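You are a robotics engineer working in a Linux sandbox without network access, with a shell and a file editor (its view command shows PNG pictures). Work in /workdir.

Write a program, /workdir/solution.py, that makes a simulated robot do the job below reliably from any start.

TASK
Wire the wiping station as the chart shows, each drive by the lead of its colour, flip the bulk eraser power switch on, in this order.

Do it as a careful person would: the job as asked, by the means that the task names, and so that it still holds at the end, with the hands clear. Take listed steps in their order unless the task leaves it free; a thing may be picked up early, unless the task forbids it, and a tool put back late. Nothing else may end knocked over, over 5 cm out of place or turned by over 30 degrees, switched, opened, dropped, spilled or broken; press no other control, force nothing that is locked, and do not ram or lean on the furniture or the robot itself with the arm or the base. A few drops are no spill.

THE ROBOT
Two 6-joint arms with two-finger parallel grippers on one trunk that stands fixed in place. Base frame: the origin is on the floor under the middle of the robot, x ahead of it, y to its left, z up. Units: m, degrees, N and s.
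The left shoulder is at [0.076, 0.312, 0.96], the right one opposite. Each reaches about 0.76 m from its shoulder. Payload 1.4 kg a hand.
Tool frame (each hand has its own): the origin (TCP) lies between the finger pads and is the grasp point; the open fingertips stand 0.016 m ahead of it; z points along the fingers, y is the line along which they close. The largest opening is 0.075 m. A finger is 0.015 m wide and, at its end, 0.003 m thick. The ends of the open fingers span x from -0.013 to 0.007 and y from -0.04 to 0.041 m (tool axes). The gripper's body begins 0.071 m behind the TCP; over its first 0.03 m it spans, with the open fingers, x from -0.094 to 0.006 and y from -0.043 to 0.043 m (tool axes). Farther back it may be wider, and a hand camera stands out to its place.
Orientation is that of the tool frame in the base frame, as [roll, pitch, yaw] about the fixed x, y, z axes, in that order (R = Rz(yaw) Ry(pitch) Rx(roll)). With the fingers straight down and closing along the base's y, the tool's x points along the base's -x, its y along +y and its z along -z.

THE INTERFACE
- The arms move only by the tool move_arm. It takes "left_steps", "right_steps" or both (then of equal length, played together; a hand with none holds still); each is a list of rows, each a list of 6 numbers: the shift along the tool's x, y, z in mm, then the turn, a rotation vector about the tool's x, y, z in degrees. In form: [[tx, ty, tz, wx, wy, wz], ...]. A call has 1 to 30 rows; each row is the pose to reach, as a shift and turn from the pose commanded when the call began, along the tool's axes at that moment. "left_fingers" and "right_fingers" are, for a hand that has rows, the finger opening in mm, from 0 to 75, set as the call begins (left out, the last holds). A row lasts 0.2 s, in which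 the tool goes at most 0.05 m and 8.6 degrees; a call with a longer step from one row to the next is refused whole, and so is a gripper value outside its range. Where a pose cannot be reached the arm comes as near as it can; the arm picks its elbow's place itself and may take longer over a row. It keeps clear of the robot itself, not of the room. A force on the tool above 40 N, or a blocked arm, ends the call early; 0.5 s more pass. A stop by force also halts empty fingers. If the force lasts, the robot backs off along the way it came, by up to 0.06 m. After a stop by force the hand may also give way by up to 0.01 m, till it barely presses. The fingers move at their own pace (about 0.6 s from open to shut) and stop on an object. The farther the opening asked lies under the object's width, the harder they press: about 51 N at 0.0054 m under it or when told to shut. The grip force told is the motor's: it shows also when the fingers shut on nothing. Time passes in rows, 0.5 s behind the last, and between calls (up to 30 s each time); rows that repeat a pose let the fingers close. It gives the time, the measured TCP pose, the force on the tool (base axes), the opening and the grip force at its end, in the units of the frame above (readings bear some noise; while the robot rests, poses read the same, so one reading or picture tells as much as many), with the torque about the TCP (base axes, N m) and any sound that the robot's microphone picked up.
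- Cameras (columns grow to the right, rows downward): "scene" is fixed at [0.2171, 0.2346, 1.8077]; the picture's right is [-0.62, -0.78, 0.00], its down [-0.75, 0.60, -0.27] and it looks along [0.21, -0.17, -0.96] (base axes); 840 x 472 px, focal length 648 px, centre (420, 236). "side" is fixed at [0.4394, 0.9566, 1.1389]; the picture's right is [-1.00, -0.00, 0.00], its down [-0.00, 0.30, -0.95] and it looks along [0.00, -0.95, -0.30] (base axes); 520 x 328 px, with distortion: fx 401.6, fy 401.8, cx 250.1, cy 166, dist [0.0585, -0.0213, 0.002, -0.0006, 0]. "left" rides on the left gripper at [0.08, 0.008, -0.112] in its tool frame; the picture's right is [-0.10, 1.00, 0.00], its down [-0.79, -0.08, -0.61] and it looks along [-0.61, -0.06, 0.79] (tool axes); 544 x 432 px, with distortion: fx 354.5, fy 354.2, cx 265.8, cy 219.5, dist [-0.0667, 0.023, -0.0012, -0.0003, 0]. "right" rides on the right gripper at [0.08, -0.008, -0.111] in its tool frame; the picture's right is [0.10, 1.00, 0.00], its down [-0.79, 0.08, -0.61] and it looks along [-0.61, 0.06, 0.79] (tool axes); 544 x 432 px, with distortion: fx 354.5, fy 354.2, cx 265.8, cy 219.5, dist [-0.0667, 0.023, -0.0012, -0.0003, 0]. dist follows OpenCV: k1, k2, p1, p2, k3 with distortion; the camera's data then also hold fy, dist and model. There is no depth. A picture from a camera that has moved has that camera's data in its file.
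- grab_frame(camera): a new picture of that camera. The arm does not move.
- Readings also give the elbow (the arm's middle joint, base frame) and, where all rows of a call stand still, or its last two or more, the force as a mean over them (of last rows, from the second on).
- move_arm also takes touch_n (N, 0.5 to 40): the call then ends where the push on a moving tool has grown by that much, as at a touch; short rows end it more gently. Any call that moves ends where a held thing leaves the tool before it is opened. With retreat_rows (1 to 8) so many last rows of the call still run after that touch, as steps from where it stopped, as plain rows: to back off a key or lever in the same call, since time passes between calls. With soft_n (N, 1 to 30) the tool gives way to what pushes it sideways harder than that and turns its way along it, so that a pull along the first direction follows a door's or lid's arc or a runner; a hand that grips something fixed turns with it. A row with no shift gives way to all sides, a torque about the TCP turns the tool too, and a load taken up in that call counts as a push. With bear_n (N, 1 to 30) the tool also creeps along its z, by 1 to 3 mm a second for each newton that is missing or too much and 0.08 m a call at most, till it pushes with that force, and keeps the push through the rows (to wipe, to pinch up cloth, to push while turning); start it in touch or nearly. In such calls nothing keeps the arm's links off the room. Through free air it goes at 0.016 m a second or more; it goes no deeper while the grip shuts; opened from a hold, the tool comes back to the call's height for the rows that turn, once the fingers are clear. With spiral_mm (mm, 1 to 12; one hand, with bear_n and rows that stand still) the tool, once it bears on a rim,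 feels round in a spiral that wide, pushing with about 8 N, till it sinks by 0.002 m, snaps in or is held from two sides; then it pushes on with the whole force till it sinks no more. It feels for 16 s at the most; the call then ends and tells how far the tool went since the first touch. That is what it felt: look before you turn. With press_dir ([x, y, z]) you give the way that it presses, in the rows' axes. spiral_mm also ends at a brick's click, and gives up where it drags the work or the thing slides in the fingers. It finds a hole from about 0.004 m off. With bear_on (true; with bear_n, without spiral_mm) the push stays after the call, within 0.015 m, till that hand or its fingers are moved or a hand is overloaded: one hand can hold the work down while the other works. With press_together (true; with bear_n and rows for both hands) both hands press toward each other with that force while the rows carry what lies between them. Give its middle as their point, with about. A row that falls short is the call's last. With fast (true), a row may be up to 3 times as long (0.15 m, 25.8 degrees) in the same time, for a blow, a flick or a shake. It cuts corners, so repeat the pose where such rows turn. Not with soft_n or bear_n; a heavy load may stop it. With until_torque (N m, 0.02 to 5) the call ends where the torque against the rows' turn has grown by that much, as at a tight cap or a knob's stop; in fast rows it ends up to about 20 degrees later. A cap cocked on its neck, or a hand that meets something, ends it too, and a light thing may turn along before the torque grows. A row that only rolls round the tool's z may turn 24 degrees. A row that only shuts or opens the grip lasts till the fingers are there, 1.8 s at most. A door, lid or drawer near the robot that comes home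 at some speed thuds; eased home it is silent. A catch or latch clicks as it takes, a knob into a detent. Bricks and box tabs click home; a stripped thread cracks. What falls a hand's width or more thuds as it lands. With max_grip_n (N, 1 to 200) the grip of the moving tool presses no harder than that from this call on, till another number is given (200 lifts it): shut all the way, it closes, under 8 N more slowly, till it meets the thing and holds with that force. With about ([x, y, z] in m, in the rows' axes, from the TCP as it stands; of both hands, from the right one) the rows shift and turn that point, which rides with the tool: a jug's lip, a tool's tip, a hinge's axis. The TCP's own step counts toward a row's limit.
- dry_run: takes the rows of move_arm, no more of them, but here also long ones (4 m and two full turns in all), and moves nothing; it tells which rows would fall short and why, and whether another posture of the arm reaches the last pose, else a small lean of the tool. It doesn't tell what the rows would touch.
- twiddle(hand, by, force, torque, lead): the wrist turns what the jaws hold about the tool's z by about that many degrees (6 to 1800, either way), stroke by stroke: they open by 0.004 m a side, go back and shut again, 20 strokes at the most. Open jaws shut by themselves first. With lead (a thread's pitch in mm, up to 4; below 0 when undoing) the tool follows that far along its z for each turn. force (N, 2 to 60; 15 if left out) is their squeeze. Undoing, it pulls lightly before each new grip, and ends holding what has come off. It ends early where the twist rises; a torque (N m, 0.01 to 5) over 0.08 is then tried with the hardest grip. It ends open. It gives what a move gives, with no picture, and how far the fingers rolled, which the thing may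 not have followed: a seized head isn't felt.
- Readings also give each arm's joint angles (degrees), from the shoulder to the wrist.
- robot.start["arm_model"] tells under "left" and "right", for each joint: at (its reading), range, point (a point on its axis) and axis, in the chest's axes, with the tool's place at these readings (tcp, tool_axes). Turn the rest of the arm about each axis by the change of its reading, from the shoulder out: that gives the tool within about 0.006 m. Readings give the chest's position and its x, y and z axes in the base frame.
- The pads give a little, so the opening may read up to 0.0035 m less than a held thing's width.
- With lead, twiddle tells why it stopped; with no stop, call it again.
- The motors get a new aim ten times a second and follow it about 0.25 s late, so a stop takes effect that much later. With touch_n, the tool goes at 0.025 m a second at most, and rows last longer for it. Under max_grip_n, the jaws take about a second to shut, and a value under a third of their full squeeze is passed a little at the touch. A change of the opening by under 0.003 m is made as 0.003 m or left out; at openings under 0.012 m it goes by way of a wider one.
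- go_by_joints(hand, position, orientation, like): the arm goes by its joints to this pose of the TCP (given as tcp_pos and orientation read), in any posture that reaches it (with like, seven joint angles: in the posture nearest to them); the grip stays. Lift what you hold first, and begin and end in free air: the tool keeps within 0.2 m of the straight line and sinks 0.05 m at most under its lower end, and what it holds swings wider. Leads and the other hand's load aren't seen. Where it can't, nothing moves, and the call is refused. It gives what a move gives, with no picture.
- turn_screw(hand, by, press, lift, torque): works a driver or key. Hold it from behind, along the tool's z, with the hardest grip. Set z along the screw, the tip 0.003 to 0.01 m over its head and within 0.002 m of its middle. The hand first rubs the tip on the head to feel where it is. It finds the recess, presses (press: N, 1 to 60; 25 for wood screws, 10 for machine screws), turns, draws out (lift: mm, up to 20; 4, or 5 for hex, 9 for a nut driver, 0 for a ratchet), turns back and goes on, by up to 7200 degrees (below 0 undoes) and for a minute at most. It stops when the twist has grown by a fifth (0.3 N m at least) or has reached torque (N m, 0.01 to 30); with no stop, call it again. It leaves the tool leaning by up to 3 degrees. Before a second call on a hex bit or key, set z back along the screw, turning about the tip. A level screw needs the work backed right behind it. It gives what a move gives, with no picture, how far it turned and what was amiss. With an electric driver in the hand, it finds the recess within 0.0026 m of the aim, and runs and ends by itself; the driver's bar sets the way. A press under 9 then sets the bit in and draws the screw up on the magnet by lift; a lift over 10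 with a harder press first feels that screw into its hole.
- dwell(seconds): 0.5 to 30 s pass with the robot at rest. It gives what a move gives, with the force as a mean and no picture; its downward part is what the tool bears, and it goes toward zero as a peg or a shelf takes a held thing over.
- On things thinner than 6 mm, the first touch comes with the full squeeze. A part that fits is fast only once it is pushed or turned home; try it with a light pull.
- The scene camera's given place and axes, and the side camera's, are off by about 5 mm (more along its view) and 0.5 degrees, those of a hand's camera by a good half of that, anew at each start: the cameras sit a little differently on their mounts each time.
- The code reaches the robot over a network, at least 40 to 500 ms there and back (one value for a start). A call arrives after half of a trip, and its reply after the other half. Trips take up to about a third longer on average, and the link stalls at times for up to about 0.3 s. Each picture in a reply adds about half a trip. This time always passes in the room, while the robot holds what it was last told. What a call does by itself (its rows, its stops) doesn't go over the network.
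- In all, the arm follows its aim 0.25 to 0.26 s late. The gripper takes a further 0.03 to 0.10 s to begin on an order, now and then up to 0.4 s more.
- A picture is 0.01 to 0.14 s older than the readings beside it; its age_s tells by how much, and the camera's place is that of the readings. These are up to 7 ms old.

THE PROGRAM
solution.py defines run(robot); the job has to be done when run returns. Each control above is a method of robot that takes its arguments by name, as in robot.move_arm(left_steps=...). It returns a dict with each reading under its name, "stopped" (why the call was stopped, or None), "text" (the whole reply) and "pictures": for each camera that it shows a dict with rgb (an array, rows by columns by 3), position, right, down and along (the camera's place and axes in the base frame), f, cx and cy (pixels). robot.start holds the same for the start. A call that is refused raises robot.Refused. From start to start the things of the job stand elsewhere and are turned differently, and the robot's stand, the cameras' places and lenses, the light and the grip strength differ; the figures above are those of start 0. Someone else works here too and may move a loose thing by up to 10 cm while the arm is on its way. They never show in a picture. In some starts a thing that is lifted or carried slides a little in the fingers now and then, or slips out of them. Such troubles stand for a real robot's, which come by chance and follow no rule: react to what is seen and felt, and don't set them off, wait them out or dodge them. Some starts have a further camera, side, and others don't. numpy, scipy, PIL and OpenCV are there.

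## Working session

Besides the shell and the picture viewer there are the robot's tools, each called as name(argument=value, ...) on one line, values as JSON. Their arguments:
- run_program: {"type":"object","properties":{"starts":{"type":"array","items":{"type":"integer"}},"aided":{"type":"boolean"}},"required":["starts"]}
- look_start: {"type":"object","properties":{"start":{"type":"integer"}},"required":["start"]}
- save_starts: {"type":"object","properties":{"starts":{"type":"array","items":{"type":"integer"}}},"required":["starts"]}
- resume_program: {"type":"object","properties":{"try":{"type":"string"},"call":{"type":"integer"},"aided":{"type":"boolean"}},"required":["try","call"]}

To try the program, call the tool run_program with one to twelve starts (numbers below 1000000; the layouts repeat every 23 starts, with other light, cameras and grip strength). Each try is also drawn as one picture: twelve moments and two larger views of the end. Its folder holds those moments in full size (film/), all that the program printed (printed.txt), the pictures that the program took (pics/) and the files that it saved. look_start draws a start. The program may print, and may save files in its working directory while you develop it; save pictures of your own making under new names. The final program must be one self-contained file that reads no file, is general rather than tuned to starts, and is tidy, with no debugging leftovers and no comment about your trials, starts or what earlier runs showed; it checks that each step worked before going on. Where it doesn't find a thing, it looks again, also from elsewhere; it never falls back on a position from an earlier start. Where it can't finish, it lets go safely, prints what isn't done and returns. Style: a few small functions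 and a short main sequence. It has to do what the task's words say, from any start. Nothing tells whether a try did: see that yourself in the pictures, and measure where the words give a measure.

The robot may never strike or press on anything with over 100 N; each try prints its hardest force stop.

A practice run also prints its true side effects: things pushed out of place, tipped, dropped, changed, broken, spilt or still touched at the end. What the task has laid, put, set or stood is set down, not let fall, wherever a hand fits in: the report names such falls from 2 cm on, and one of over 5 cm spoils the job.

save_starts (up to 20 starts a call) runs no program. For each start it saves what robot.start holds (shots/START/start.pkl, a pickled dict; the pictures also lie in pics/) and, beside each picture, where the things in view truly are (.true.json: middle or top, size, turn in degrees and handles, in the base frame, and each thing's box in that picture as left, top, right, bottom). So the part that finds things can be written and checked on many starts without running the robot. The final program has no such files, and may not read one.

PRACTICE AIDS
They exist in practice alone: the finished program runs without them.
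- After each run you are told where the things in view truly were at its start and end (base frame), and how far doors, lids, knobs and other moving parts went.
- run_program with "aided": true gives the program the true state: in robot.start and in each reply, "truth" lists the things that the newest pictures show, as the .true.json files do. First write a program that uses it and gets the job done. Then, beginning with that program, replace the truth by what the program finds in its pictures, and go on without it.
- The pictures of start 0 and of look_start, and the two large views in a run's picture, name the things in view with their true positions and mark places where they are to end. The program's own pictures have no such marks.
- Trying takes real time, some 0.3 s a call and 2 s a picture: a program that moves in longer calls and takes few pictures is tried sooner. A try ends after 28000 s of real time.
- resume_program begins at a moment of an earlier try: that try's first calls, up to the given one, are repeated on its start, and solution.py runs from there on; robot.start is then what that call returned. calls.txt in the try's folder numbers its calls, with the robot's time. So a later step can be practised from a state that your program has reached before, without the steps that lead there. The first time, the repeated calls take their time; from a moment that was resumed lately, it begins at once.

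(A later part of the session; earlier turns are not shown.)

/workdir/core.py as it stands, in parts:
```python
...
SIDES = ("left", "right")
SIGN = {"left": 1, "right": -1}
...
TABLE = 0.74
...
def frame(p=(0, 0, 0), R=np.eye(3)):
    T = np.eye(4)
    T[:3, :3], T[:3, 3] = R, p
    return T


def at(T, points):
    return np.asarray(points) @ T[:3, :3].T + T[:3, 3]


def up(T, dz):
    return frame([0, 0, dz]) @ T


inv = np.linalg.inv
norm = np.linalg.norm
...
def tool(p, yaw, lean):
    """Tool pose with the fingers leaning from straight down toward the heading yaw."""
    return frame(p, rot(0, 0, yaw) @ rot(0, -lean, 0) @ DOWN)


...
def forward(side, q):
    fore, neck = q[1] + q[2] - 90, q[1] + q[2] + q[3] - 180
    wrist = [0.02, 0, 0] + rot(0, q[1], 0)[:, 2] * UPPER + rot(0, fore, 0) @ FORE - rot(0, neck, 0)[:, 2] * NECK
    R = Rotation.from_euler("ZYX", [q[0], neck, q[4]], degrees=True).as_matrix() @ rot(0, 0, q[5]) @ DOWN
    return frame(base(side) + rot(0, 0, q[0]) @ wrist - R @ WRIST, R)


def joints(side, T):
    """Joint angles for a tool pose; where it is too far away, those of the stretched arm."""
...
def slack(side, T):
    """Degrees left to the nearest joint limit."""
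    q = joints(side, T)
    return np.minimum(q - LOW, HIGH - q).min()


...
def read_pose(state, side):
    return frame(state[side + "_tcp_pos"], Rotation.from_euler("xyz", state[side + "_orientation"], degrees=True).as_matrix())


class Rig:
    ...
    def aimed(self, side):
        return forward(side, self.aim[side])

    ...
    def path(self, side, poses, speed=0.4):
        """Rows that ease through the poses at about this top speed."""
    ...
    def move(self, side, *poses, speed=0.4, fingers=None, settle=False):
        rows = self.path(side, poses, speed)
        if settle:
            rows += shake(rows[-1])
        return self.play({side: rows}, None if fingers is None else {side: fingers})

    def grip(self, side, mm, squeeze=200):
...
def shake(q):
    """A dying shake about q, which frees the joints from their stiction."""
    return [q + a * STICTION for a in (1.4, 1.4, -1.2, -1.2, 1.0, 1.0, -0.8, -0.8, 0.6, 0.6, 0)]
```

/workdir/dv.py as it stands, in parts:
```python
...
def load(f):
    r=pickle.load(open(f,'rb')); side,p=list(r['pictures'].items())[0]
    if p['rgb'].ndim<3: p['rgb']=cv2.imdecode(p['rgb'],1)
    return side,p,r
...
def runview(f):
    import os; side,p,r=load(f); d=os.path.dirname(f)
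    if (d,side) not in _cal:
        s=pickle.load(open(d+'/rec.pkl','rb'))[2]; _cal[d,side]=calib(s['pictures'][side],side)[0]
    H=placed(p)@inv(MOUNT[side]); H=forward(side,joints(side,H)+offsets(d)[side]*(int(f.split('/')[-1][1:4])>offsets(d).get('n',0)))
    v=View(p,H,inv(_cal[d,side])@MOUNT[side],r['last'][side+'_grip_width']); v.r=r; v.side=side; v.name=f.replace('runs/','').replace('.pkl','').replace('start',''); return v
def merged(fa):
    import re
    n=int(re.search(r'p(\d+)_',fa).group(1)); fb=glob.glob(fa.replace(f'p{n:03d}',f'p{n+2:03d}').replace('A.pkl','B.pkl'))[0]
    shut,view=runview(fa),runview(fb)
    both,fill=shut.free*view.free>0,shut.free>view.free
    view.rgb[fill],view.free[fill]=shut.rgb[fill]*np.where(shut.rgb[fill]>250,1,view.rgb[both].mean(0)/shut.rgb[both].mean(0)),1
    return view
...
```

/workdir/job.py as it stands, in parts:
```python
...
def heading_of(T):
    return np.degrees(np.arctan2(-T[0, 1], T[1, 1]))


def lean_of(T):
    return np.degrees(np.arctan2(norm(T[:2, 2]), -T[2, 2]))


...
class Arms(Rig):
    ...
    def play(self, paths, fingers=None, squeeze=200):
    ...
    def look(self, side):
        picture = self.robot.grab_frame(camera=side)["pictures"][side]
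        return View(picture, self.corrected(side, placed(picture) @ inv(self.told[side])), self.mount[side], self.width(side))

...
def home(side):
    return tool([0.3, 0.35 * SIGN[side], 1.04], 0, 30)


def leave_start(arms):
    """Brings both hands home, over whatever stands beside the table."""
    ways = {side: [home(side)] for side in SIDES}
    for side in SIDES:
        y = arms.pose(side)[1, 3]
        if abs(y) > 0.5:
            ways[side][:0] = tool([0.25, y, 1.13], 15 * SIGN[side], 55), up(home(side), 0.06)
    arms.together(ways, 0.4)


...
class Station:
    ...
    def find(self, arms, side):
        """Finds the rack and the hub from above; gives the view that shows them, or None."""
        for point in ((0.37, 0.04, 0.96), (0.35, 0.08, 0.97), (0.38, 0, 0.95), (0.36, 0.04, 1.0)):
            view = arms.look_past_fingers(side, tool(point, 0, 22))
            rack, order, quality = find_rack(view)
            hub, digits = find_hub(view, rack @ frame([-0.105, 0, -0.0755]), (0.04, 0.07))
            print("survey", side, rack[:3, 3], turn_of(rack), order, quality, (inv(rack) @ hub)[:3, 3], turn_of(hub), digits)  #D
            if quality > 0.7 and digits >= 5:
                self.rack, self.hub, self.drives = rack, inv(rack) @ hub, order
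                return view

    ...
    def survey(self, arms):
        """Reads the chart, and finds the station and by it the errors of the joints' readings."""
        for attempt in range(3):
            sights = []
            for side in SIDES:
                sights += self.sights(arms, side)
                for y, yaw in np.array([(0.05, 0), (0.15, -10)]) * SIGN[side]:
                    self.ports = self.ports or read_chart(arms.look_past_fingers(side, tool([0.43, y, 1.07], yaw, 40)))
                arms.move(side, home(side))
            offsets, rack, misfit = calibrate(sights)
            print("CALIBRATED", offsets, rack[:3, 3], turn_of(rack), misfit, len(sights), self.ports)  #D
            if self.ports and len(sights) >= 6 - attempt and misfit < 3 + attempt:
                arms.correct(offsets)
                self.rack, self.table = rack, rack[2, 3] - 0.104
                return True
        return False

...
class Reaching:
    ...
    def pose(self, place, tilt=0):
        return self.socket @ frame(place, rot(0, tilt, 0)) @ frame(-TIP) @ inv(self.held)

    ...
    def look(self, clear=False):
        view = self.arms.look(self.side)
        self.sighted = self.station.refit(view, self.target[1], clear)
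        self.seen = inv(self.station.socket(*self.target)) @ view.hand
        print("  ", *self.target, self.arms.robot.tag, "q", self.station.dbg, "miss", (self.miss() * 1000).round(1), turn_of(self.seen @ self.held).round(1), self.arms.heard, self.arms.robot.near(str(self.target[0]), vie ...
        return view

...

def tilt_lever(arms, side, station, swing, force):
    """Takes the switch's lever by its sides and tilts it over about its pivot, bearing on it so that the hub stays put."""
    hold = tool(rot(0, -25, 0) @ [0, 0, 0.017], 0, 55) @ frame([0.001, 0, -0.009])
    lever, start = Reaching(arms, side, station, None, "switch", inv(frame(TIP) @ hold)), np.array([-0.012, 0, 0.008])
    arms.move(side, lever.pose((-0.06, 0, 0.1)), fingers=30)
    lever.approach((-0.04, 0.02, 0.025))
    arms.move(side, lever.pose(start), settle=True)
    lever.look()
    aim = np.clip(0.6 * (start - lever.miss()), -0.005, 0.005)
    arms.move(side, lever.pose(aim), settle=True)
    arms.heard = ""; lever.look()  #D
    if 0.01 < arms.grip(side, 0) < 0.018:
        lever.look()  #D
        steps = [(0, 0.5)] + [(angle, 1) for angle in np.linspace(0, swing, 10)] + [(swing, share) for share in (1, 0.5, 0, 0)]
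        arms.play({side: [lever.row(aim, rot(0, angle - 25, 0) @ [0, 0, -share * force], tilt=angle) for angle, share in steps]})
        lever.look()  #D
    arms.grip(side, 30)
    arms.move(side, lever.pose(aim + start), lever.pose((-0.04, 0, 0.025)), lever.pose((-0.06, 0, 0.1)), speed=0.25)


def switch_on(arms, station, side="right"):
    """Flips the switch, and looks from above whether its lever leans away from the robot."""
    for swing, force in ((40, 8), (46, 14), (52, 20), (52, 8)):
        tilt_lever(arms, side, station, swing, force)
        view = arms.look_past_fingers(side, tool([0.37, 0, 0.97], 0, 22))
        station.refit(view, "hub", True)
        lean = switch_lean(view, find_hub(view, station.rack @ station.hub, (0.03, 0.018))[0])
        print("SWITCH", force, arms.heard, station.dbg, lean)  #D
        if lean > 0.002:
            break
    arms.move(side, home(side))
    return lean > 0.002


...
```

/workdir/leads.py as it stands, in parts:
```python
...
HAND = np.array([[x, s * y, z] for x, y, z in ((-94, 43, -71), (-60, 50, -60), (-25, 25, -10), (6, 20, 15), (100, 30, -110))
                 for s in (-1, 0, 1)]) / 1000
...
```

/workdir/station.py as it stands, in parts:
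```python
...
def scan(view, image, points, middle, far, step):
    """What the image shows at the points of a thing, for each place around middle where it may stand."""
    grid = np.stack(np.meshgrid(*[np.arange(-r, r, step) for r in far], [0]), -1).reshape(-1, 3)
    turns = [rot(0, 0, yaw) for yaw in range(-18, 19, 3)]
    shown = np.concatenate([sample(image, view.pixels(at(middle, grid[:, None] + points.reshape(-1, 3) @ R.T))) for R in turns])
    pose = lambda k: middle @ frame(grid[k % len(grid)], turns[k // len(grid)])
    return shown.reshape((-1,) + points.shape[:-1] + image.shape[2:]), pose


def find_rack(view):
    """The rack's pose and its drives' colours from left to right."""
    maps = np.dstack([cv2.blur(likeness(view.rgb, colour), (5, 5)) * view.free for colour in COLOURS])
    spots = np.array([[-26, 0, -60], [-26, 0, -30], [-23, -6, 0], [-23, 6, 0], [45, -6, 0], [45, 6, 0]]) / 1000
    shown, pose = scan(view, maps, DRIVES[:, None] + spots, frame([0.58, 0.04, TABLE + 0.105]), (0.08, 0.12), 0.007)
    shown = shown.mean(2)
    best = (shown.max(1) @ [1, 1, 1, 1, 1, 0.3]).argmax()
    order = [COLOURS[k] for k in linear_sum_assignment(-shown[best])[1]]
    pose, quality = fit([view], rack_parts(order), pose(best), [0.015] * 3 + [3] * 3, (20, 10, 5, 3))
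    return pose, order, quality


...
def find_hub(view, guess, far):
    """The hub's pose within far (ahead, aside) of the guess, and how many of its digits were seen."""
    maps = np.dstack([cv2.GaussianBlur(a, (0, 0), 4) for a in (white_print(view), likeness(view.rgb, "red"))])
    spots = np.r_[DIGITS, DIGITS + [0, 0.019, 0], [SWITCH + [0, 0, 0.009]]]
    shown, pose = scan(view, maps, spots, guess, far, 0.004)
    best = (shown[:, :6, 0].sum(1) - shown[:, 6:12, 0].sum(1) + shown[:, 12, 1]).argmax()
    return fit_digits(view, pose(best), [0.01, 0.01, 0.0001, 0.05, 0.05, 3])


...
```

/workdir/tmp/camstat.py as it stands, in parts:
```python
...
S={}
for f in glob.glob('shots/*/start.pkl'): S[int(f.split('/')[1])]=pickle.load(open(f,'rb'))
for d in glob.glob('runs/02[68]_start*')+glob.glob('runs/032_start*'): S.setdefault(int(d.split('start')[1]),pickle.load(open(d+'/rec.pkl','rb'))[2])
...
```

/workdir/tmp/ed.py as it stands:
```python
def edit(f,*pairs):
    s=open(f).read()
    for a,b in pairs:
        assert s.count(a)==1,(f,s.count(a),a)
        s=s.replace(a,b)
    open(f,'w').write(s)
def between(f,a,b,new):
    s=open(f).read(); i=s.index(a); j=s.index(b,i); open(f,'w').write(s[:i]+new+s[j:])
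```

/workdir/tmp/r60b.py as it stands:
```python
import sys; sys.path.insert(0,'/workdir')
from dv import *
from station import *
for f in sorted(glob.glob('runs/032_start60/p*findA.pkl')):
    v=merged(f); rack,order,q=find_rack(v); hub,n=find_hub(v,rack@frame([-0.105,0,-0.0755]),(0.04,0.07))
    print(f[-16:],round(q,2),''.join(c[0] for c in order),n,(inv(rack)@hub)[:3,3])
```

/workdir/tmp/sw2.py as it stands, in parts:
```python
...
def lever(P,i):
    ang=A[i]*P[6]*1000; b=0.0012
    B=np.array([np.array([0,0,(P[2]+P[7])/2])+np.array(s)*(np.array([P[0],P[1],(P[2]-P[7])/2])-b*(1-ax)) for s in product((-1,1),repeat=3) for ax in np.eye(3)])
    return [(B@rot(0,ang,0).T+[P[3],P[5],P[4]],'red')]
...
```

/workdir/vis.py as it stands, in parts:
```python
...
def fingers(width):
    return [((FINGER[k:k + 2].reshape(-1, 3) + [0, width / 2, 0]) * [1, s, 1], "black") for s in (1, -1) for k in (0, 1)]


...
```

View /workdir/tmp/a.png

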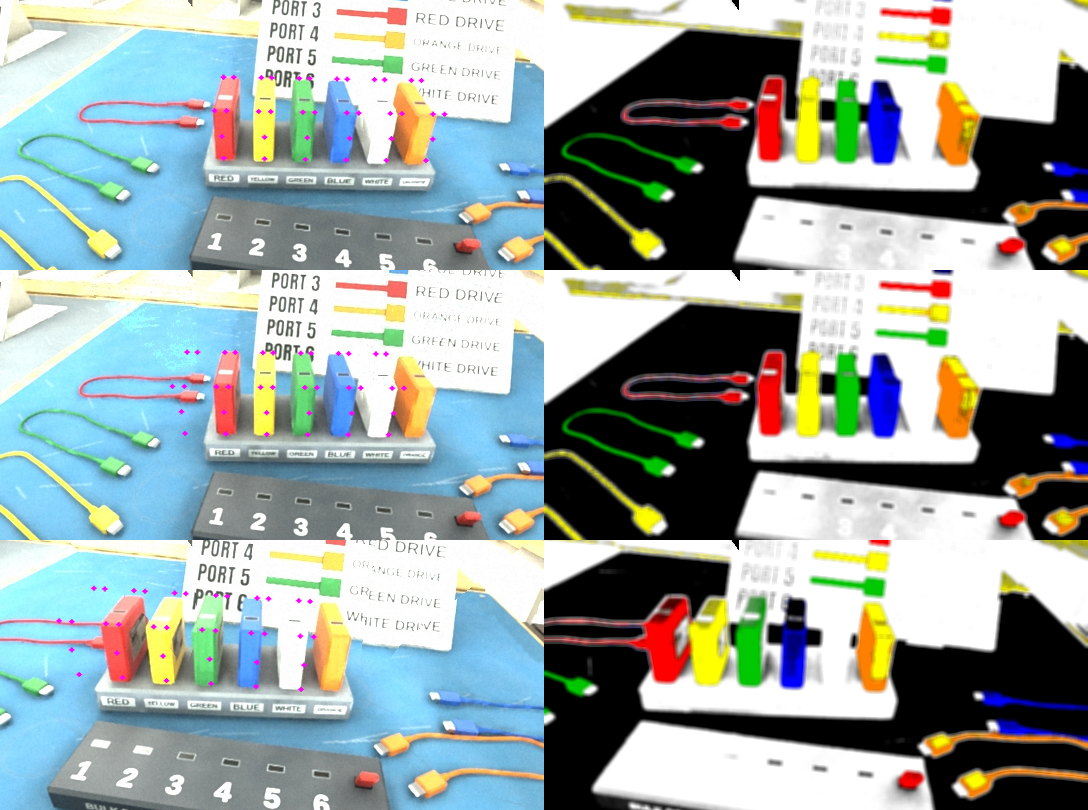

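```bash
cd /workdir; python3 - <<'E'
import sys; sys.path.insert(0,'tmp')
from ed import *
edit('station.py',("""    grid = np.stack(np.meshgrid(*[np.arange(-r, r, step) for r in far], [0]), -1).reshape(-1, 3)
""","""    grid = np.stack(np.meshgrid(*[np.arange(-r, r + 1e-6, step) for r in far]), -1).reshape(-1, 3)
"""),("frame([0.58, 0.04, TABLE + 0.105]), (0.08, 0.12), 0.007)","frame([0.58, 0.04, TABLE + 0.105]), (0.08, 0.12, 0.021), 0.007)"),
("shown, pose = scan(view, maps, spots, guess, far, 0.004)","shown, pose = scan(view, maps, spots, guess, (*far, 0), 0.004)"))
E
time python3 tmp/r60b.py
cat > tmp/rall.py <<'E'
import sys; sys.path.insert(0,'/workdir')
from dv import *
from station import *
from multiprocessing import Pool
def f1(f):
    v=merged(f); rack,order,q=find_rack(v); hub,n=find_hub(v,rack@frame([-0.105,0,-0.0755]),(0.04,0.07))
    return f[5:].replace('start','').replace('findA.pkl',''),round(q,2),''.join(c[0] for c in order),int(n),(inv(rack)@hub)[:2,3].round(3)
fs=sorted(glob.glob('runs/032_start*/p*findA.pkl')+glob.glob('runs/028_start*/p*findA.pkl')+glob.glob('runs/026_start*/p*findA.pkl')+glob.glob('runs/025_start*/p*findA.pkl'))
fs=[f for f in fs if 'start60' not in f]
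R=[f1(f) for f in fs]
print(len(R),np.percentile([r[1] for r in R],(0,5,50)))
for r in R:
    if r[1]<.9 or r[2]!='rygbwo' or r[3]<5: print(r)
E
time python3 tmp/rall.py
```

```text
/p005_lfindA.pkl 1.0 rygbwo 6 [-0.1129  0.0071 -0.0755]
/p018_rfindA.pkl 0.97 rygbwo 6 [-0.113   0.0072 -0.0755]
/p022_rfindA.pkl 0.97 rygbwo 6 [-0.1124  0.0073 -0.0755]
/p026_rfindA.pkl 0.85 rygbwo 6 [-0.1118  0.0077 -0.0755]
/p030_rfindA.pkl 0.95 rygbwo 4 [-0.113   0.0068 -0.0755]
/p035_lfindA.pkl 1.02 rygbwo 6 [-0.1128  0.0071 -0.0755]
/p044_rfindA.pkl 0.9 rygbwo 6 [-0.1125  0.0069 -0.0755]
/p048_rfindA.pkl 0.91 rygbwo 6 [-0.1126  0.0074 -0.0755]
/p052_rfindA.pkl 0.86 rygbwo 6 [-0.1132  0.0072 -0.0755]
/p056_rfindA.pkl 0.99 rygbwo 4 [-0.1128  0.0071 -0.0755]
/p061_lfindA.pkl 1.01 rygbwo 6 [-0.1127  0.0072 -0.0755]
/p070_rfindA.pkl 0.89 rygbwo 6 [-0.1127  0.0072 -0.0755]
/p074_rfindA.pkl 0.96 rygbwo 6 [-0.1118  0.0066 -0.0755]
/p078_rfindA.pkl 0.76 rygbwo 6 [-0.1114  0.0077 -0.0755]
/p082_rfindA.pkl 0.99 rygbwo 3 [-0.1133  0.007  -0.0755]
95 [0.84  0.895 1.05 ]
('025_15/p018_r', np.float64(0.84), 'rygbwo', 6, array([-0.098, -0.017]))
('025_2/p018_r', np.float64(0.85), 'rygbwo', 6, array([-0.102, -0.006]))
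('026_15/p018_r', np.float64(0.86), 'rygbwo', 6, array([-0.097, -0.016]))
('028_54/p005_l', np.float64(0.86), 'rygbwo', 6, array([-0.102,  0.014]))
('032_59/p005_l', np.float64(0.86), 'rygbwo', 6, array([-0.12 ,  0.018]))
real	0m8.924s
user	0m8.760s
sys	0m0.899s

real	1m0.707s
user	0m59.004s
sys	0m5.628s
```

```bash
cd /workdir; cat > tmp/sp.py <<'E'
import sys; sys.path.insert(0,'/workdir')
from dv import *
from job import heading_of, lean_of
R=[]
for d in sorted(glob.glob('shots/*/start.pkl'),key=lambda f:int(f.split('/')[1])):
    s=pickle.load(open(d,'rb')); n=int(d.split('/')[1])
    R.append((n,read_pose(s,'left'),read_pose(s,'right')))
for d in glob.glob('runs/032_start*')+glob.glob('runs/028_start*'):
    s=pickle.load(open(d+'/rec.pkl','rb'))[2]; R.append((int(d.split('start')[1]),read_pose(s,'left'),read_pose(s,'right')))
R.sort(key=lambda r:(r[0]%23,r[0]))
for k in range(23):
    print(k,*[f"{n}:L{L[:3,3].round(2)}R{T[:3,3].round(2)}".replace('0.','.').replace('  ',' ') for n,L,T in R if n%23==k][:4])
print(max(lean_of(T) for r in R for T in r[1:]), max(abs(heading_of(T)) for r in R for T in r[1:]))
pickle.dump(R,open('tmp/starts.pkl','wb'))
E
python3 tmp/sp.py; head -8 runs/032_start66/log.txt | cut -c1-250; ls runs/032_start66/film
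```

```text
0 0:L[.25 .48 1. ]R[ .25 -.1  1. ] 46:L[.24 .48 1. ]R[ .26 -.09 1. ] 115:L[.25 .48 1. ]R[ .31 -.12 1. ] 138:L[.29 .16 1.03]R[ .31 -.13 1. ]
1 1:L[.33 .22 1. ]R[ .26 -.09 1. ] 47:L[.25 .48 1. ]R[ .26 -.07 1. ] 116:L[.25 .48 1. ]R[ .26 -.09 1. ] 139:L[.25 .48 1. ]R[ .31 -.13 1. ]
2 2:L[.25 .47 1. ]R[ .26 -.58 1.01] 48:L[.28 .18 1. ]R[ .26 -.58 1. ] 117:L[.31 .13 1. ]R[ .26 -.07 1. ] 140:L[.3 .15 1. ]R[ .3 -.14 1. ]
3 3:L[.24 .49 1. ]R[ .25 -.1  1. ] 49:L[.24 .49 1. ]R[ .26 -.09 1. ] 118:L[.32 .23 1. ]R[ .26 -.09 1. ] 141:L[.24 .49 1. ]R[ .26 -.08 1. ]
4 4:L[.25 .48 1. ]R[ .26 -.07 1. ] 50:L[.25 .48 1. ]R[ .26 -.06 1. ] 119:L[.25 .48 1. ]R[ .31 -.13 1. ] 142:L[.28 .18 1. ]R[ .26 -.06 1. ]
5 5:L[.32 .23 1. ]R[ .26 -.09 1. ] 51:L[.24 .48 1. ]R[ .26 -.06 1. ] 120:L[.28 .18 1. ]R[ .26 -.07 1. ] 143:L[.24 .49 1. ]R[ .25 -.1  1. ]
6 6:L[.28 .18 1. ]R[ .31 -.12 1. ] 52:L[.24 .48 1. ]R[ .26 -.06 1. ] 121:L[.29 .17 1. ]R[ .26 -.08 1. ] 144:L[.28 .18 1. ]R[ .26 -.09 1. ]
7 7:L[.28 .18 1. ]R[ .25 -.09 1. ] 53:L[.25 .48 1. ]R[ .26 -.06 1. ] 122:L[.29 .17 1. ]R[ .26 -.07 1. ] 145:L[.28 .19 1. ]R[ .25 -.09 1. ]
8 8:L[.24 .49 1. ]R[ .25 -.1  1. ] 54:L[.24 .48 1. ]R[ .26 -.09 1. ] 100:L[.24 .49 1. ]R[ .22 -.49 1.03] 123:L[.33 .23 1. ]R[ .25 -.1  1. ]
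9 9:L[.25 .48 1. ]R[ .31 -.13 1. ] 55:L[.25 .48 1. ]R[ .31 -.12 1. ] 101:L[.25 .48 1. ]R[ .31 -.13 1. ] 124:L[.25 .48 1. ]R[ .31 -.12 1. ]
10 10:L[.3 .14 1. ]R[ .26 -.09 1. ] 56:L[.29 .17 1. ]R[ .25 -.1  1. ] 102:L[.33 .22 1. ]R[ .27 -.06 1. ] 125:L[.28 .18 1. ]R[ .26 -.06 1. ]
11 11:L[.29 .16 1. ]R[ .26 -.57 1.01] 57:L[.25 .48 1. ]R[ .31 -.13 1. ] 80:L[.25 .47 1. ]R[ .31 -.12 1. ] 103:L[.29 .16 1. ]R[ .26 -.57 1.01]
12 12:L[.25 .48 1. ]R[ .26 -.09 1. ] 58:L[.25 .48 1. ]R[ .26 -.09 1. ] 104:L[.29 .17 1. ]R[ .26 -.07 1. ] 127:L[.29 .16 1. ]R[ .26 -.09 1. ]
13 13:L[.24 .49 1. ]R[ .26 -.09 1. ] 59:L[.24 .49 1. ]R[ .26 -.08 1. ] 105:L[.24 .49 1. ]R[ .26 -.07 1. ] 128:L[.34 .26 1. ]R[ .23 -.49 1.03]
14 14:L[.25 .48 1. ]R[ .26 -.09 1. ] 60:L[.29 .16 1. ]R[ .26 -.09 1. ] 106:L[.33 .22 1. ]R[ .26 -.07 1. ] 129:L[.25 .48 1. ]R[ .26 -.07 1. ]
15 15:L[.25 .48 1.03]R[ .26 -.07 1. ] 61:L[.28 .18 1. ]R[ .25 -.1  1. ] 107:L[.29 .16 1. ]R[ .26 -.09 1. ] 130:L[.25 .48 1. ]R[ .26 -.07 1. ]
16 16:L[.25 .48 1. ]R[ .26 -.08 1. ] 62:L[.29 .17 1. ]R[ .26 -.1  1. ] 108:L[.25 .48 1. ]R[ .26 -.07 1. ] 131:L[.25 .48 1. ]R[ .26 -.09 1. ]
17 17:L[.33 .22 1. ]R[ .31 -.12 1. ] 63:L[.28 .19 1. ]R[ .26 -.09 1. ] 109:L[.25 .48 1. ]R[ .25 -.1  1. ] 132:L[.25 .48 1. ]R[ .25 -.1  1. ]
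18 18:L[.25 .48 1. ]R[ .26 -.09 1. ] 64:L[.29 .17 1. ]R[ .25 -.1  1. ] 110:L[.33 .22 1. ]R[ .27 -.06 1. ] 133:L[.25 .48 1. ]R[ .26 -.07 1. ]
19 19:L[.28 .18 1. ]R[ .26 -.07 1. ] 65:L[.32 .23 1. ]R[ .26 -.09 1. ] 111:L[.24 .49 1. ]R[ .26 -.07 1. ] 134:L[.32 .23 1. ]R[ .25 -.09 1. ]
20 20:L[.28 .18 1. ]R[ .26 -.07 1. ] 66:L[.33 .23 1. ]R[ .23 -.48 1.03] 112:L[.32 .23 1. ]R[ .26 -.08 1. ] 135:L[.33 .23 1. ]R[ .27 -.05 1. ]
21 21:L[.25 .48 1. ]R[ .31 -.13 1. ] 67:L[.25 .48 1.02]R[ .31 -.12 1. ] 113:L[.25 .48 1. ]R[ .26 -.08 1. ] 136:L[.24 .48 1. ]R[ .26 -.08 1. ]
22 22:L[.29 .17 1. ]R[ .26 -.08 1. ] 68:L[.29 .17 1. ]R[ .27 -.05 1. ] 114:L[.3 .16 1. ]R[ .26 -.06 1. ] 137:L[.29 .16 1. ]R[ .26 -.09 1. ]
43.6443776086665 19.554530689213422
  #1 go_b t=1.0 (2s) l:[0.3254, 0.2265, 1.0033] w=0.075 F=[0.4, 1.0, -0.2] __init__  
  #2 go_b t=2.2 (5s) r:[0.2264, -0.4843, 1.0257] w=0.075 F=[0.1, -0.6, 0.7] __init__  
  #3 move t=4.0 (9s) l:[0.3121, 0.311, 1.0263] w=0.075 F=[1.0, -0.7, -4.3] r:[0.2579, -0.4669, 1.0143] w=0.075 F=[-3.6, 2.3, -2.0] leave_start stopped in row 3 (right hand): the force on the tool passed its limit at 46 N (the readings are from after 
EVENT 3 leave_start stopped in row 3 (right hand): the force on the tool passed its limit at 46 N (the readings are from after the stop); the commanded pose is now the measured one None
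  #4 go_b t=5.1 (12s) l:[0.3073, 0.3114, 1.0251] w=0.075 F=[-0.7, -0.4, 0.0] leave_start  
  #5 go_b t=6.3 (16s) r:[0.2551, -0.4659, 1.0143] w=0.075 F=[-0.7, -0.7, 0.3] leave_start  
  #6 move t=8.7 (22s) l:[0.3632, 0.0425, 0.959] w=0.0 F=[-3.7, 4.2, -2.3] find  
  #8 move t=10.9 (28s) l:[0.3653, 0.041, 0.9606] w=0.075 F=[-3.8, 4.6, -1.5] find  
00_0s.png
01_47s.png
02_80s.png
03_144s.png
04_228s.png
05_345s.png
06_459s.png
07_605s.png
08_755s.png
09_872s.png
10_993s.png
11_1180s.png
```

```bash
cd /workdir; cat > tmp/ls.py <<'E'
import sys; sys.path.insert(0,'/workdir')
from dv import *
from job import *
R=pickle.load(open('tmp/starts.pkl','rb'))
pts=np.r_[np.concatenate([p for p,_ in fingers(.075)]),HAND]
pts=np.concatenate([a+(b-a)*t for a in pts[::2] for b in pts[1::3] for t in (0,.33,.66)]).reshape(-1,3)
def clr(T):
    p=at(T,pts); return norm(p-p.clip([.28,-.515,0],[1,-.47,1.08]),axis=1).min()
class F(Rig):
    def __init__(s,T): s.aim={'right':joints('right',T)}
for n,L,T in R:
    if T[1,3]>-.3: continue
    y=T[1,3]; out=[]
    for ways in ([tool([0.25,y,1.13],-15,55),up(home('right'),.06),home('right')],[tool([0.22,y,1.13],-15,55),up(home('right'),.06),home('right')],[tool([0.22,y,1.13],-30,55),tool([.24,-.36,1.13],0,55),home('right')],[home('right')]):
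        rows=F(T).path('right',ways,.1); out.append((round(min(clr(forward('right',q)) for q in rows[3:])*1000),round(min(slack('right',W) for W in ways))))
    print(n,T[:3,3],round(heading_of(T)),round(lean_of(T)),round(clr(T)*1000),np.array(out).tolist())
E
python3 tmp/ls.py
```

```text
2 [ 0.2633 -0.5761  1.0083] -1 2 2 [[6, 13], [7, 13], [6, 20], [0, 26]]
48 [ 0.2615 -0.5782  1.005 ] -1 1 5 [[7, 13], [8, 13], [8, 20], [0, 26]]
100 [ 0.225  -0.488   1.0258] 0 1 0 [[1, 13], [2, 13], [1, 20], [0, 26]]
146 [ 0.2258 -0.4882  1.0283] 0 1 0 [[4, 13], [5, 13], [4, 20], [0, 26]]
11 [ 0.2645 -0.5747  1.0059] -1 1 1 [[4, 13], [6, 13], [4, 20], [0, 26]]
103 [ 0.2645 -0.5748  1.0057] -1 1 1 [[4, 13], [6, 13], [4, 20], [0, 26]]
126 [ 0.2656 -0.575   1.0062] -1 1 1 [[5, 13], [7, 13], [5, 20], [0, 26]]
149 [ 0.3803 -0.429   1.0887] 20 44 0 [[5, 13], [3, 13], [5, 20], [14, 26]]
128 [ 0.2288 -0.4904  1.0257] -1 2 0 [[1, 13], [2, 13], [1, 20], [0, 26]]
155 [ 0.2227 -0.4896  1.0303] 0 1 0 [[6, 13], [7, 13], [6, 20], [0, 26]]
66 [ 0.2259 -0.485   1.0255] 0 1 0 [[1, 13], [3, 13], [1, 20], [0, 26]]
```

```bash
cd /workdir; python3 - <<'E'
import sys; sys.path.insert(0,'tmp')
from ed import *
edit('job.py',
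("""        if abs(y) > 0.5:
            ways[side][:0] = tool([0.25, y, 1.13], 15 * SIGN[side], 55), up(home(side), 0.06)""",
"""        if abs(y) > 0.45:
            ways[side][:0] = tool([0.22, y, 1.13], 15 * SIGN[side], 55), up(home(side), 0.08)"""),
("            if quality > 0.7 and digits >= 5:\n","            if quality > 0.7 and digits >= 5 and order == (self.drives or order):\n"),
("            sights = []\n            for side in SIDES:","            sights, self.drives = [], None\n            for side in SIDES:"),
("""    arms.heard = ""; lever.look()  #D
""","""    lever.look()  #D
"""),
("""    arms.move(side, lever.pose(aim + start), lever.pose((-0.04, 0, 0.025)), lever.pose((-0.06, 0, 0.1)), speed=0.25)
""","""    arms.move(side, arms.aimed(side) @ frame([0, 0, -0.05]), lever.pose((-0.06, 0, 0.1)), speed=0.25)
"""),
("""        tilt_lever(arms, side, station, swing, force)
""","""        arms.heard = ""
        tilt_lever(arms, side, station, swing, force)
"""),
("""        if lean > 0.002:
            break
    arms.move(side, home(side))
    return lean > 0.002
""","""        on = lean > (-0.001 if "click" in arms.heard else 0.002)
        if on:
            break
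    arms.move(side, home(side))
    return on
"""))
edit('core.py',("""        rows = self.path(side, poses, speed)
        if settle:
            rows += shake(rows[-1])
        return self.play({side: rows}, None if fingers is None else {side: fingers})
""",'''        """Goes through the poses; after a stop, once more from a little higher."""
        for attempt in range(2):
            rows = self.path(side, [up(self.aimed(side), 0.02)] * attempt + list(poses), speed)
            if self.play({side: rows + shake(rows[-1]) * settle}, None if fingers is None else {side: fingers}):
                break
'''))
E
grep -n "arms.move(" job.py | grep -v "^[0-9]*: *\(self\.\)\?arms.move"; grep -h SWITCH runs/032_start*/log.txt runs/028_start*/log.txt | cut -c1-140; grep -n "switch\|tilt_lever\|EVENT" runs/032_start64/log.txt | cut -c1-230 | tail -22
```

```text
SWITCH 8 click 0.80 [581.5  75.9 843.3] [-0.   0.1  6.4] n6 [ 0.3  0.3 -0.2] 0.007713153957489581
SWITCH 8 click 0.78 [575.5  61.5 842.2] [ 0.1 -0.1 -3. ] n6 [-0.1 -0.6  0.4] 0.007942428872590316
SWITCH 8 click 0.81 [561.9  68.7 842.4] [-0.1 -0.1 -1.8] n6 [-0.2  0.  -0.3] 0.00751677717597853
SWITCH 8 click 0.78 [579.   67.4 843.2] [ 0.2  0.  10.3] n6 [-0.2  0.4 -0.5] 0.00774406186299714
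SWITCH 8 click 0.76 [566.2  60.  843.2] [-0.1  0.1  6.4] n6 [ 1.   0.7 -0.6] 0.007406972275866787
SWITCH 8 clickthud 0.88 [556.7  51.8 842.5] [-0.2 -0.  -3.9] n3 [-26.  -10.4   0.3] 0.0
SWITCH 14  0.88 [555.1  53.8 841.6] [-0.2  0.1 -3.6] n2 [-0.8 -1.1  0.2] 0.0
SWITCH 20  0.90 [555.3  53.3 841.4] [-0.2  0.3 -3.6] n2 [-0.9 -1.5  0.2] 0.0
SWITCH 8  0.89 [555.1  53.5 841.7] [-0.2  0.1 -3.5] n2 [-0.9 -1.2  0.2] 0.0
SWITCH 8 click 0.79 [573.1  51.8 841.2] [-0.2 -0.1  2.8] n6 [-1.1 -0.8  1.6] 0.007620944808964462
SWITCH 8 click 0.76 [566.2  61.3 843.9] [-0.  -0.   2.1] n6 [-0.1 -0.4 -0.1] 0.007561415453326716
SWITCH 8 click 0.80 [586.1  25.5 841.1] [ 0.  -0.  -0.9] n6 [ 0.2 -0.3  0.5] 0.007822877938039013
SWITCH 8 click 0.74 [555.9  74.3 843. ] [0.2 0.  1. ] n6 [-0.1 -0.9  0.1] 0.007744093701321285
SWITCH 8 click 0.69 [558.9  34.  843.3] [-0.   0.   3.2] n6 [-0.  -0.3  0.7] 0.0075109779823482326
SWITCH 8 click 0.78 [592.2  50.  844. ] [-0.  -0.3 -0.1] n6 [ 0.  -0.3  0.1] 0.0076187368017063845
SWITCH 8 click 0.85 [564.8  59.7 841.7] [0.1 0.2 2.3] n6 [-0.8 -0.5 -0.4] 0.0076350121480857685
SWITCH 8 click 0.73 [575.9  70.4 843.3] [-0.2  0.1 -3.2] n6 [ 0.3  0.  -0.3] 0.007726087759118314
SWITCH 8 click 0.77 [570.7  50.9 842.2] [-0.1  0.3 -6.8] n6 [-0.1 -0.1 -0.2] 0.007928078977065026
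SWITCH 8 click 0.72 [588.6  46.6 843.4] [ 0.3 -0.1  6.6] n6 [-2.9  1.2  0. ] 0.0073996103517469
SWITCH 8 click 0.87 [576.2  67.6 843. ] [0.1 0.3 8.7] n6 [ 0.2  0.1 -0. ] 0.0077898813632821876
SWITCH 8 click 0.89 [580.4  62.3 844.1] [-0.1 -0.1  8.6] n6 [-0.2 -0.6  0.2] 0.007732180812028818
SWITCH 8 click 0.82 [552.5  28.4 843.3] [ 0.2  0.  -1.6] n6 [-0.  -0.4 -0.6] 0.007629080461254908
SWITCH 8 click 0.78 [582.5  50.1 842.5] [0.1 0.1 6. ] n6 [ 0.4  0.3 -0.9] 0.007544870015306433
SWITCH 8 click 0.83 [587.7  59.3 843.3] [ 0.2 -0.1  5.5] n6 [-0.5 -0.3  0.4] 0.00769834611176013
SWITCH 8 click 0.84 [579.8  70.2 841.9] [-0.1  0.2  2.4] n6 [ 0.   0.4 -0.1] 0.007685951689557963
579:  #528 move t=1010.3 (6206s) r:[0.3014, -0.0036, 0.8717] w=0.03 F=[-0.6, 3.2, 0.7] tilt_lever  
580:  #529 go_b t=1011.2 (6208s) r:[0.3013, -0.0028, 0.8719] w=0.03 F=[-0.1, 1.1, -0.3] tilt_lever  
581:  #530 move t=1013.0 (6214s) r:[0.3777, -0.0004, 0.9765] w=0.0 F=[-4.8, -5.0, -3.7] switch_on  
582:  #532 move t=1014.4 (6219s) r:[0.3773, -0.0006, 0.9765] w=0.0749 F=[-4.2, -4.0, -2.4] switch_on  
584:  #534 move t=1016.3 (6226s) r:[0.2851, -0.019, 0.8755] w=0.0304 F=[1.5, 4.2, -0.1] tilt_lever  
585:  #535 move t=1017.1 (6229s) r:[0.2961, -0.0094, 0.8764] w=0.0304 F=[0.1, 0.9, 0.1] tilt_lever  
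586:  #536 go_b t=1017.9 (6232s) r:[0.296, -0.0083, 0.8765] w=0.0304 F=[-0.1, -1.2, 0.1] tilt_lever  
587:   None switch 537_rtilt_lever q 0.77 [556.4  54.7 842.8] [-0.4  0.5 -3.2] n4 [-0.1 -0.1 -0.6] miss [-62.7   8.6  84.7] [ 1.4  0.9 -0.5]  
588:  #538 move t=1019.2 (6238s) r:[0.2992, -0.0079, 0.8749] w=0.0304 F=[-1.4, 0.8, 1.2] tilt_lever  
589:  #539 go_b t=1020.0 (6241s) r:[0.2987, -0.0071, 0.8753] w=0.0304 F=[-0.7, 0.3, 0.4] tilt_lever  
590:   None switch 540_rtilt_lever q 0.78 [556.2  55.2 843. ] [-0.3  0.5 -3.2] n4 [ 0.   0.2 -0.6] miss [-60.5  10.7  83.9] [ 1.9  0.9 -0.5]  
591:  #541 move t=1021.1 (6246s) r:[0.3029, -0.007, 0.8721] w=0.0304 F=[-0.3, 1.2, 0.9] tilt_lever  
592:  #542 go_b t=1022.0 (6248s) r:[0.3025, -0.0062, 0.8723] w=0.0304 F=[-0.1, 0.4, -0.3] tilt_lever  
593:   None switch 543_rtilt_lever q 0.77 [556.2  55.4 843. ] [-0.3  0.4 -3.3] n4 [ 0.  -0.1 -0.3] miss [-57.5  13.2  81.1] [ 2.7  1.1 -0.5]  
594:  #544 move t=1023.3 (6253s) r:[0.3027, -0.0062, 0.8723] w=0.0 F=[-0.3, 1.7, 0.3] tilt_lever  
595:  #545 move t=1024.3 (6257s) r:[0.3027, -0.0063, 0.8723] w=0.03 F=[0.0, 2.0, -0.3] tilt_lever  
596:  #546 move t=1025.1 (6259s) r:[0.3043, -0.0052, 0.8712] w=0.03 F=[-0.2, 1.1, 1.2] tilt_lever  
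597:  #547 go_b t=1025.9 (6261s) r:[0.3039, -0.0049, 0.8714] w=0.03 F=[-0.3, -0.3, 0.3] tilt_lever  
598:  #548 move t=1027.8 (6266s) r:[0.3791, 0.0005, 0.9802] w=0.0 F=[-3.4, -3.8, -2.2] switch_on  
599:  #550 move t=1029.3 (6271s) r:[0.3777, 0.0007, 0.9795] w=0.0749 F=[-1.8, -2.0, -0.2] switch_on  
601:  #552 move t=1031.8 (6280s) r:[0.3015, -0.3508, 1.0461] w=0.0749 F=[1.3, 0.3, 2.2] switch_on  
602:Not done: all leads are wired, but the switch is still off.
```

```bash
cd /workdir; for s in 64 66; do grep -E "^plan|hang|cross|present|CAUGHT|COMB" runs/032_start$s/log.txt | cut -c1-110 | head -64; echo; done
```

```text
plan left yellow [0.373  0.343  0.7562] 0.08200000000000005 0.04 [  1.9 124.    0. ]
  hang [0.391  0.0492 0.8954] -29 2 [0.75 0.9 ] 045_rspot 
  hang [0.3953 0.0283 0.8956] 52 5 [1.   1.03] 047_rspot 
  cross [0.3954 0.0291 0.8995] 39 [ 4. -0. -0.] 7.7
  hang [0.391  0.0298 0.8935] 54 5 [0.99 1.01] 049_rspot 
  hang [0.377  0.0655 0.8697] 68 4 [0.82 0.91] 051_rspot 
  cross [0.3892 0.0265 0.8922] 38 [4. 3. 0.] 5.3
  hang [0.3864 0.0511 0.8798] 58 4 [0.92 1.05] 053_rspot 
  hang [0.3924 0.0277 0.8915] 44 4 [1.12 1.14] 055_rspot 
  cross [0.391  0.0262 0.8932] 38 [4. 1. 0.] 0.1
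CAUGHT 0.0164 [6.  0.  0.3] 058_rclose_on [-0.1  0.6 -0.1] 
CAUGHT 0.0164 [-2.  0. -3.] 062_rclose_on [-0.2  0.2  0.1] 
  hang [ 0.3908 -0.0079  0.8653] -14 3 [0.82 0.95] 067_lspot 
  hang [0.3976 0.0219 0.8839] -50 9 [1.04 1.22] 069_lspot 
  cross [0.394  0.0258 0.8839] -24 [-9.  1. -0.] 4.5
  hang [0.3958 0.0201 0.8829] -26 9 [1.08 1.23] 071_lspot 
  hang [ 0.3826 -0.0266  0.8528] -58 6 [0.83 0.95] 073_lspot 
  cross [0.3911 0.0256 0.8837] -27 [-9.  2. -0.] 5.1
  hang [ 0.39   -0.0115  0.8634] -48 6 [0.84 0.98] 075_lspot 
  hang [0.3996 0.0216 0.8833] -42 10 [1.07 1.07] 077_lspot 
  cross [0.3923 0.0281 0.8866] -23 [-9.  2. -0.] 3.1
CAUGHT 0.016 [ 7.   0.  -3.6] 080_lclose_on [-0.1  0.4  0.2] 
CAUGHT 0.0164 [1.  0.  0.9] 084_lclose_on [-0.1  0.4  0.1] 
plan left green [0.455  0.329  0.7562] 0.08200000000000005 0.04 [  2.3 104.5   0. ]
  hang [0.3877 0.0459 0.8804] 51 2 [1.06 0.98] 138_rspot 
  hang [0.4052 0.0411 0.8778] 54 5 [0.93 1.  ] 140_rspot 
  cross [0.3926 0.0268 0.8892] 42 [ 4. -1. -0.] 2.6
CAUGHT 0.016 [ 2.   0.  -4.5] 143_rclose_on [-0.2  0.2  0.1] 
CAUGHT 0.016 [-1.  0. -0.] 147_rclose_on [-0.1  0.3  0. ] 
  hang [ 0.3957 -0.0075  0.8657] -12 0 [1.   1.13] 152_lspot 
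  hang [0.4084 0.0187 0.8804] -9 7 [0.94 1.12] 154_lspot 
  cross [0.3999 0.0268 0.8844] -5 [-10.  -1.   0.] 3.2
  present [  0.   0. -35.] [-0.0049  0.0032 -0.0094]
  #155 move t=314.2 (1678s) l:[0.3228, 0.0912, 0.9774] w=0.0749 F=[1.7, -0.7, 0.7] r:[0.3898, -0.0159, 1.1497]
  hang [0.393  0.0365 0.8645] -46 8 [0.92 0.99] 158_lspot 
  hang [0.3896 0.0211 0.8521] -61 6 [1.07 1.07] 160_lspot 
  cross [0.3923 0.0375 0.8638] -46 [-8.  1. -0.] 2.5
CAUGHT 0.0164 [ 4.   0.  -2.1] 163_lclose_on [-0.   0.4  0. ] 
plan left red [0.58   0.344  0.7562] 0.07800000000000004 0.04 [  2.9 100.3   0. ]
  hang [0.3922 0.0472 0.8809] 54 1 [1.05 1.1 ] 211_rspot 
  hang [0.4047 0.0391 0.8786] 54 5 [1.06 1.07] 213_rspot 
  cross [0.3961 0.0298 0.8874] 44 [ 4. -3. -0.] 4.2
  hang [0.402  0.0412 0.877 ] 55 5 [0.97 0.99] 215_rspot 
  hang [0.3741 0.0609 0.8633] 61 1 [0.95 1.1 ] 217_rspot 
  cross [0.3865 0.0226 0.8877] 41 [ 5. -0. -0.] 3.9
CAUGHT 0.016 [ 7.   0.  -3.6] 220_rclose_on [-0.1  0.3 -0.1] 
CAUGHT 0.0164 [1.  0.  2.1] 224_rclose_on [0.  0.5 0. ] 
  hang [0.3943 0.014  0.8748] -54 6 [1.03 1.12] 229_lspot 
  hang [0.4105 0.0258 0.8817] -47 11 [1.04 1.11] 231_lspot 
  cross [0.3978 0.0372 0.8886] -38 [-11.   0.  -0.] 3.1
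CAUGHT 0.0164 [ 5.   0.  -2.4] 234_lclose_on [-0.2  0.3  0.1] 
plan right white [ 0.368  -0.281   0.7562] 0.08000000000000004 0.04 [  1.8 -80.8   0. ]
  hang [0.3885 0.0349 0.88  ] -44 4 [1.06 0.57] 287_lspot 
  hang [0.3894 0.0346 0.8798] -44 4 [1.19 0.68] 289_lspot 
  cross [0.3886 0.0354 0.8803] -42 [-4. -1.  0.] 0.2
CAUGHT 0.0164 [ 1.   0.  -2.1] 292_lclose_on [-0.2  0.2  0.1] 
  hang [0.3894 0.0675 0.8597] 20 2 [0.81 0.55] 297_rspot 
  hang [0.3985 0.0242 0.8844] 51 8 [1.09 0.68] 299_rspot 
  cross [0.3986 0.0237 0.8834] 32 [8. 0. 0.] 2.3
CAUGHT 0.0164 [ 8.  0. -0.] 302_rclose_on [ 0.1  0.6 -0.1] 
CAUGHT 0.0164 [-4.   0.  -1.8] 306_rclose_on [-0.1  0.2  0.2] 
plan right blue [ 0.575  -0.234   0.7562] 0.06000000000000003 0.021 [  3.4 -97.5   0. ]
  hang [0.3898 0.0341 0.8836] -46 3 [1.06 1.01] 355_lspot 
  hang [0.3939 0.0348 0.8833] -41 4 [0.87 0.88] 357_lspot 

plan left yellow [0.351  0.313  0.7572] 0.06800000000000003 0.021 [  2.  110.5   0. ]
  hang [0.3907 0.0485 0.8681] 59 2 [0.9  1.08] 050_rspot 
  hang [0.4053 0.0468 0.8728] 48 5 [0.98 1.01] 052_rspot 
  cross [0.3951 0.0328 0.8795] 48 [ 4. -3. -0.] 4.5
  hang [0.4061 0.0472 0.8711] 42 5 [0.98 1.02] 054_rspot 
  hang [0.389  0.0454 0.8649] 58 2 [0.88 1.06] 056_rspot 
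  cross [0.3937 0.0296 0.8787] 43 [ 3. -1. -0.] 7.0
  hang [0.3885 0.0515 0.8637] 64 2 [0.86 1.08] 058_rspot 
  hang [0.3923 0.0293 0.8814] 45 4 [1.07 1.1 ] 060_rspot 
  cross [0.3926 0.0287 0.8796] 43 [ 3. -2. -0.] 4.2
CAUGHT 0.0162 [-1.   0.   4.5] 063_rclose_on [ 0.   0.6 -0.1] 
CAUGHT 0.0162 [-1.   0.   0.9] 067_rclose_on [-0.   0.6  0.1] 
  hang [0.3981 0.0179 0.8746] -56 6 [0.93 1.15] 072_lspot 
  hang [0.4056 0.0214 0.8778] -49 13 [0.95 1.21] 074_lspot 
  cross [0.3996 0.0275 0.8808] -51 [-12.  -3.   0.] 2.3
CAUGHT 0.0162 [ 4.   0.  -1.8] 077_lclose_on [ 0.   0.3 -0.1] 
plan left green [0.512  0.355  0.7572] 0.07800000000000004 0.04 [ 2.6 70.4  0. ]
  hang [0.3917 0.0445 0.8716] 54 1 [1.02 1.06] 121_rspot 
  hang [0.4055 0.0406 0.8751] 35 4 [0.9  0.97] 123_rspot 
  cross [0.396  0.0295 0.8809] 44 [ 4. -2. -0.] 2.5
CAUGHT 0.0162 [-4.   0.   5.1] 126_rclose_on [0.  0.6 0. ] 
CAUGHT 0.0162 [-2.   0.  -2.1] 130_rclose_on [-0.   0.2  0. ] 
  hang [0.3942 0.0135 0.8719] -53 6 [0.93 0.93] 135_lspot 
  hang [0.4065 0.0251 0.8798] -44 10 [1.06 1.04] 137_lspot 
  cross [0.3975 0.0335 0.8837] -38 [-10.  -0.   0.] 3.4
CAUGHT 0.0162 [ 4.   0.  -1.2] 140_lclose_on [-0.1  0.3 -0. ] 
plan left red [0.5829 0.3723 0.7576] 0.07800000000000004 0.04 [ 3.3 86.4 20. ]
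  hang [0.3884 0.0397 0.8371] 48 1 [1.03 0.98] 184_rspot 
  hang [0.3952 0.0377 0.8425] 54 5 [0.94 1.05] 186_rspot 
  cross [0.3913 0.0318 0.8445] 41 [ 4. -2. -0.] 4.0
  hang [0.3952 0.0388 0.8399] 57 5 [0.95 1.06] 188_rspot 
  hang [0.3819 0.056  0.8186] 56 1 [0.89 1.05] 190_rspot 
  cross [0.3902 0.0306 0.8426] 42 [ 4. -2. -0.] 7.5
  hang [0.3852 0.0436 0.8306] 50 1 [0.96 1.02] 192_rspot 
  hang [0.3957 0.0373 0.839 ] 47 6 [0.92 1.05] 194_rspot 
  cross [0.3884 0.029  0.844 ] 39 [ 4. -2. -0.] 4.3
CAUGHT 0.0162 [-4.   0.   3.6] 197_rclose_on [-0.   0.5 -0. ] 
CAUGHT 0.0164 [1.  0.  0.3] 201_rclose_on [-0.   0.3  0. ] 
  hang [0.3975 0.0299 0.8814] -57 8 [1.05 1.14] 206_lspot 
  hang [0.4048 0.0302 0.8838] -55 11 [1.08 1.04] 208_lspot 
  cross [0.3987 0.0358 0.8861] -53 [-11.  -1.   0.] 3.0
CAUGHT 0.0164 [ 4.   0.  -1.5] 211_lclose_on [ 0.1  0.5 -0.2] 
plan right white [ 0.352  -0.243   0.7572] 0.08200000000000005 0.026 [   1.8 -106.6    0. ]
  hang [0.3887 0.032  0.8867] -45 2 [1.03 0.56] 265_lspot 
  hang [0.3923 0.0257 0.8835] -35 2 [0.91 0.66] 267_lspot 
  cross [0.3884 0.0294 0.8859] -44 [-1. -1.  0.] 0.4
CAUGHT 0.0164 [ 6.   0.  -9.6] 270_lclose_on [ 0.2  0.5 -0.1] 
CAUGHT 0.0164 [14.   0.  -8.4] 274_lclose_on [ 0.   0.6 -0.2] 
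CAUGHT 0.0158 [ 8.   0.  -7.2] 278_lclose_on [ 0.   0.5 -0.1] 
CAUGHT 0.0151 [16.   0.  -5.7] 282_lclose_on [ 0.   0.7 -0.1] 
  hang [0.3828 0.0177 0.8718] -53 2 [0.95 0.69] 289_lspot 
  hang [0.3866 0.0302 0.8815] -41 3 [0.96 0.64] 291_lspot 
  cross [0.3855 0.0317 0.881 ] -42 [-2. -1.  0.] 3.3
CAUGHT 0.0162 [1.  0.  2.7] 294_lclose_on [0.1 0.4 0. ] 
  hang [0.3924 0.0929 0.8433] 16 1 [0.8  0.57] 299_rspot 
  hang [0.3983 0.0304 0.886 ] 18 6 [1.13 0.58] 301_rspot 
  cross [0.4037 0.0349 0.8786] 24 [ 6. -0. -0.] 8.3
  hang [0.4025 0.0353 0.8833] 17 6 [1.13 0.62] 303_rspot 
  hang [0.3964 0.0659 0.8586] 36 1 [0.89 0.56] 305_rspot 
  cross [0.4037 0.0352 0.8796] 26 [ 6. -0. -0.] 6.6
  hang [0.3962 0.0781 0.8591] 52 2 [0.92 0.57] 307_rspot 
  hang [0.4056 0.038  0.8819] 52 7 [1.02 0.7 ] 309_rspot 
  cross [0.4017 0.0337 0.8834] 27 [ 7. -3. -0.] 1.4
CAUGHT 0.0162 [-1.   0.   2.4] 312_rclose_on [ 0.2  0.5 -0.1] 
```

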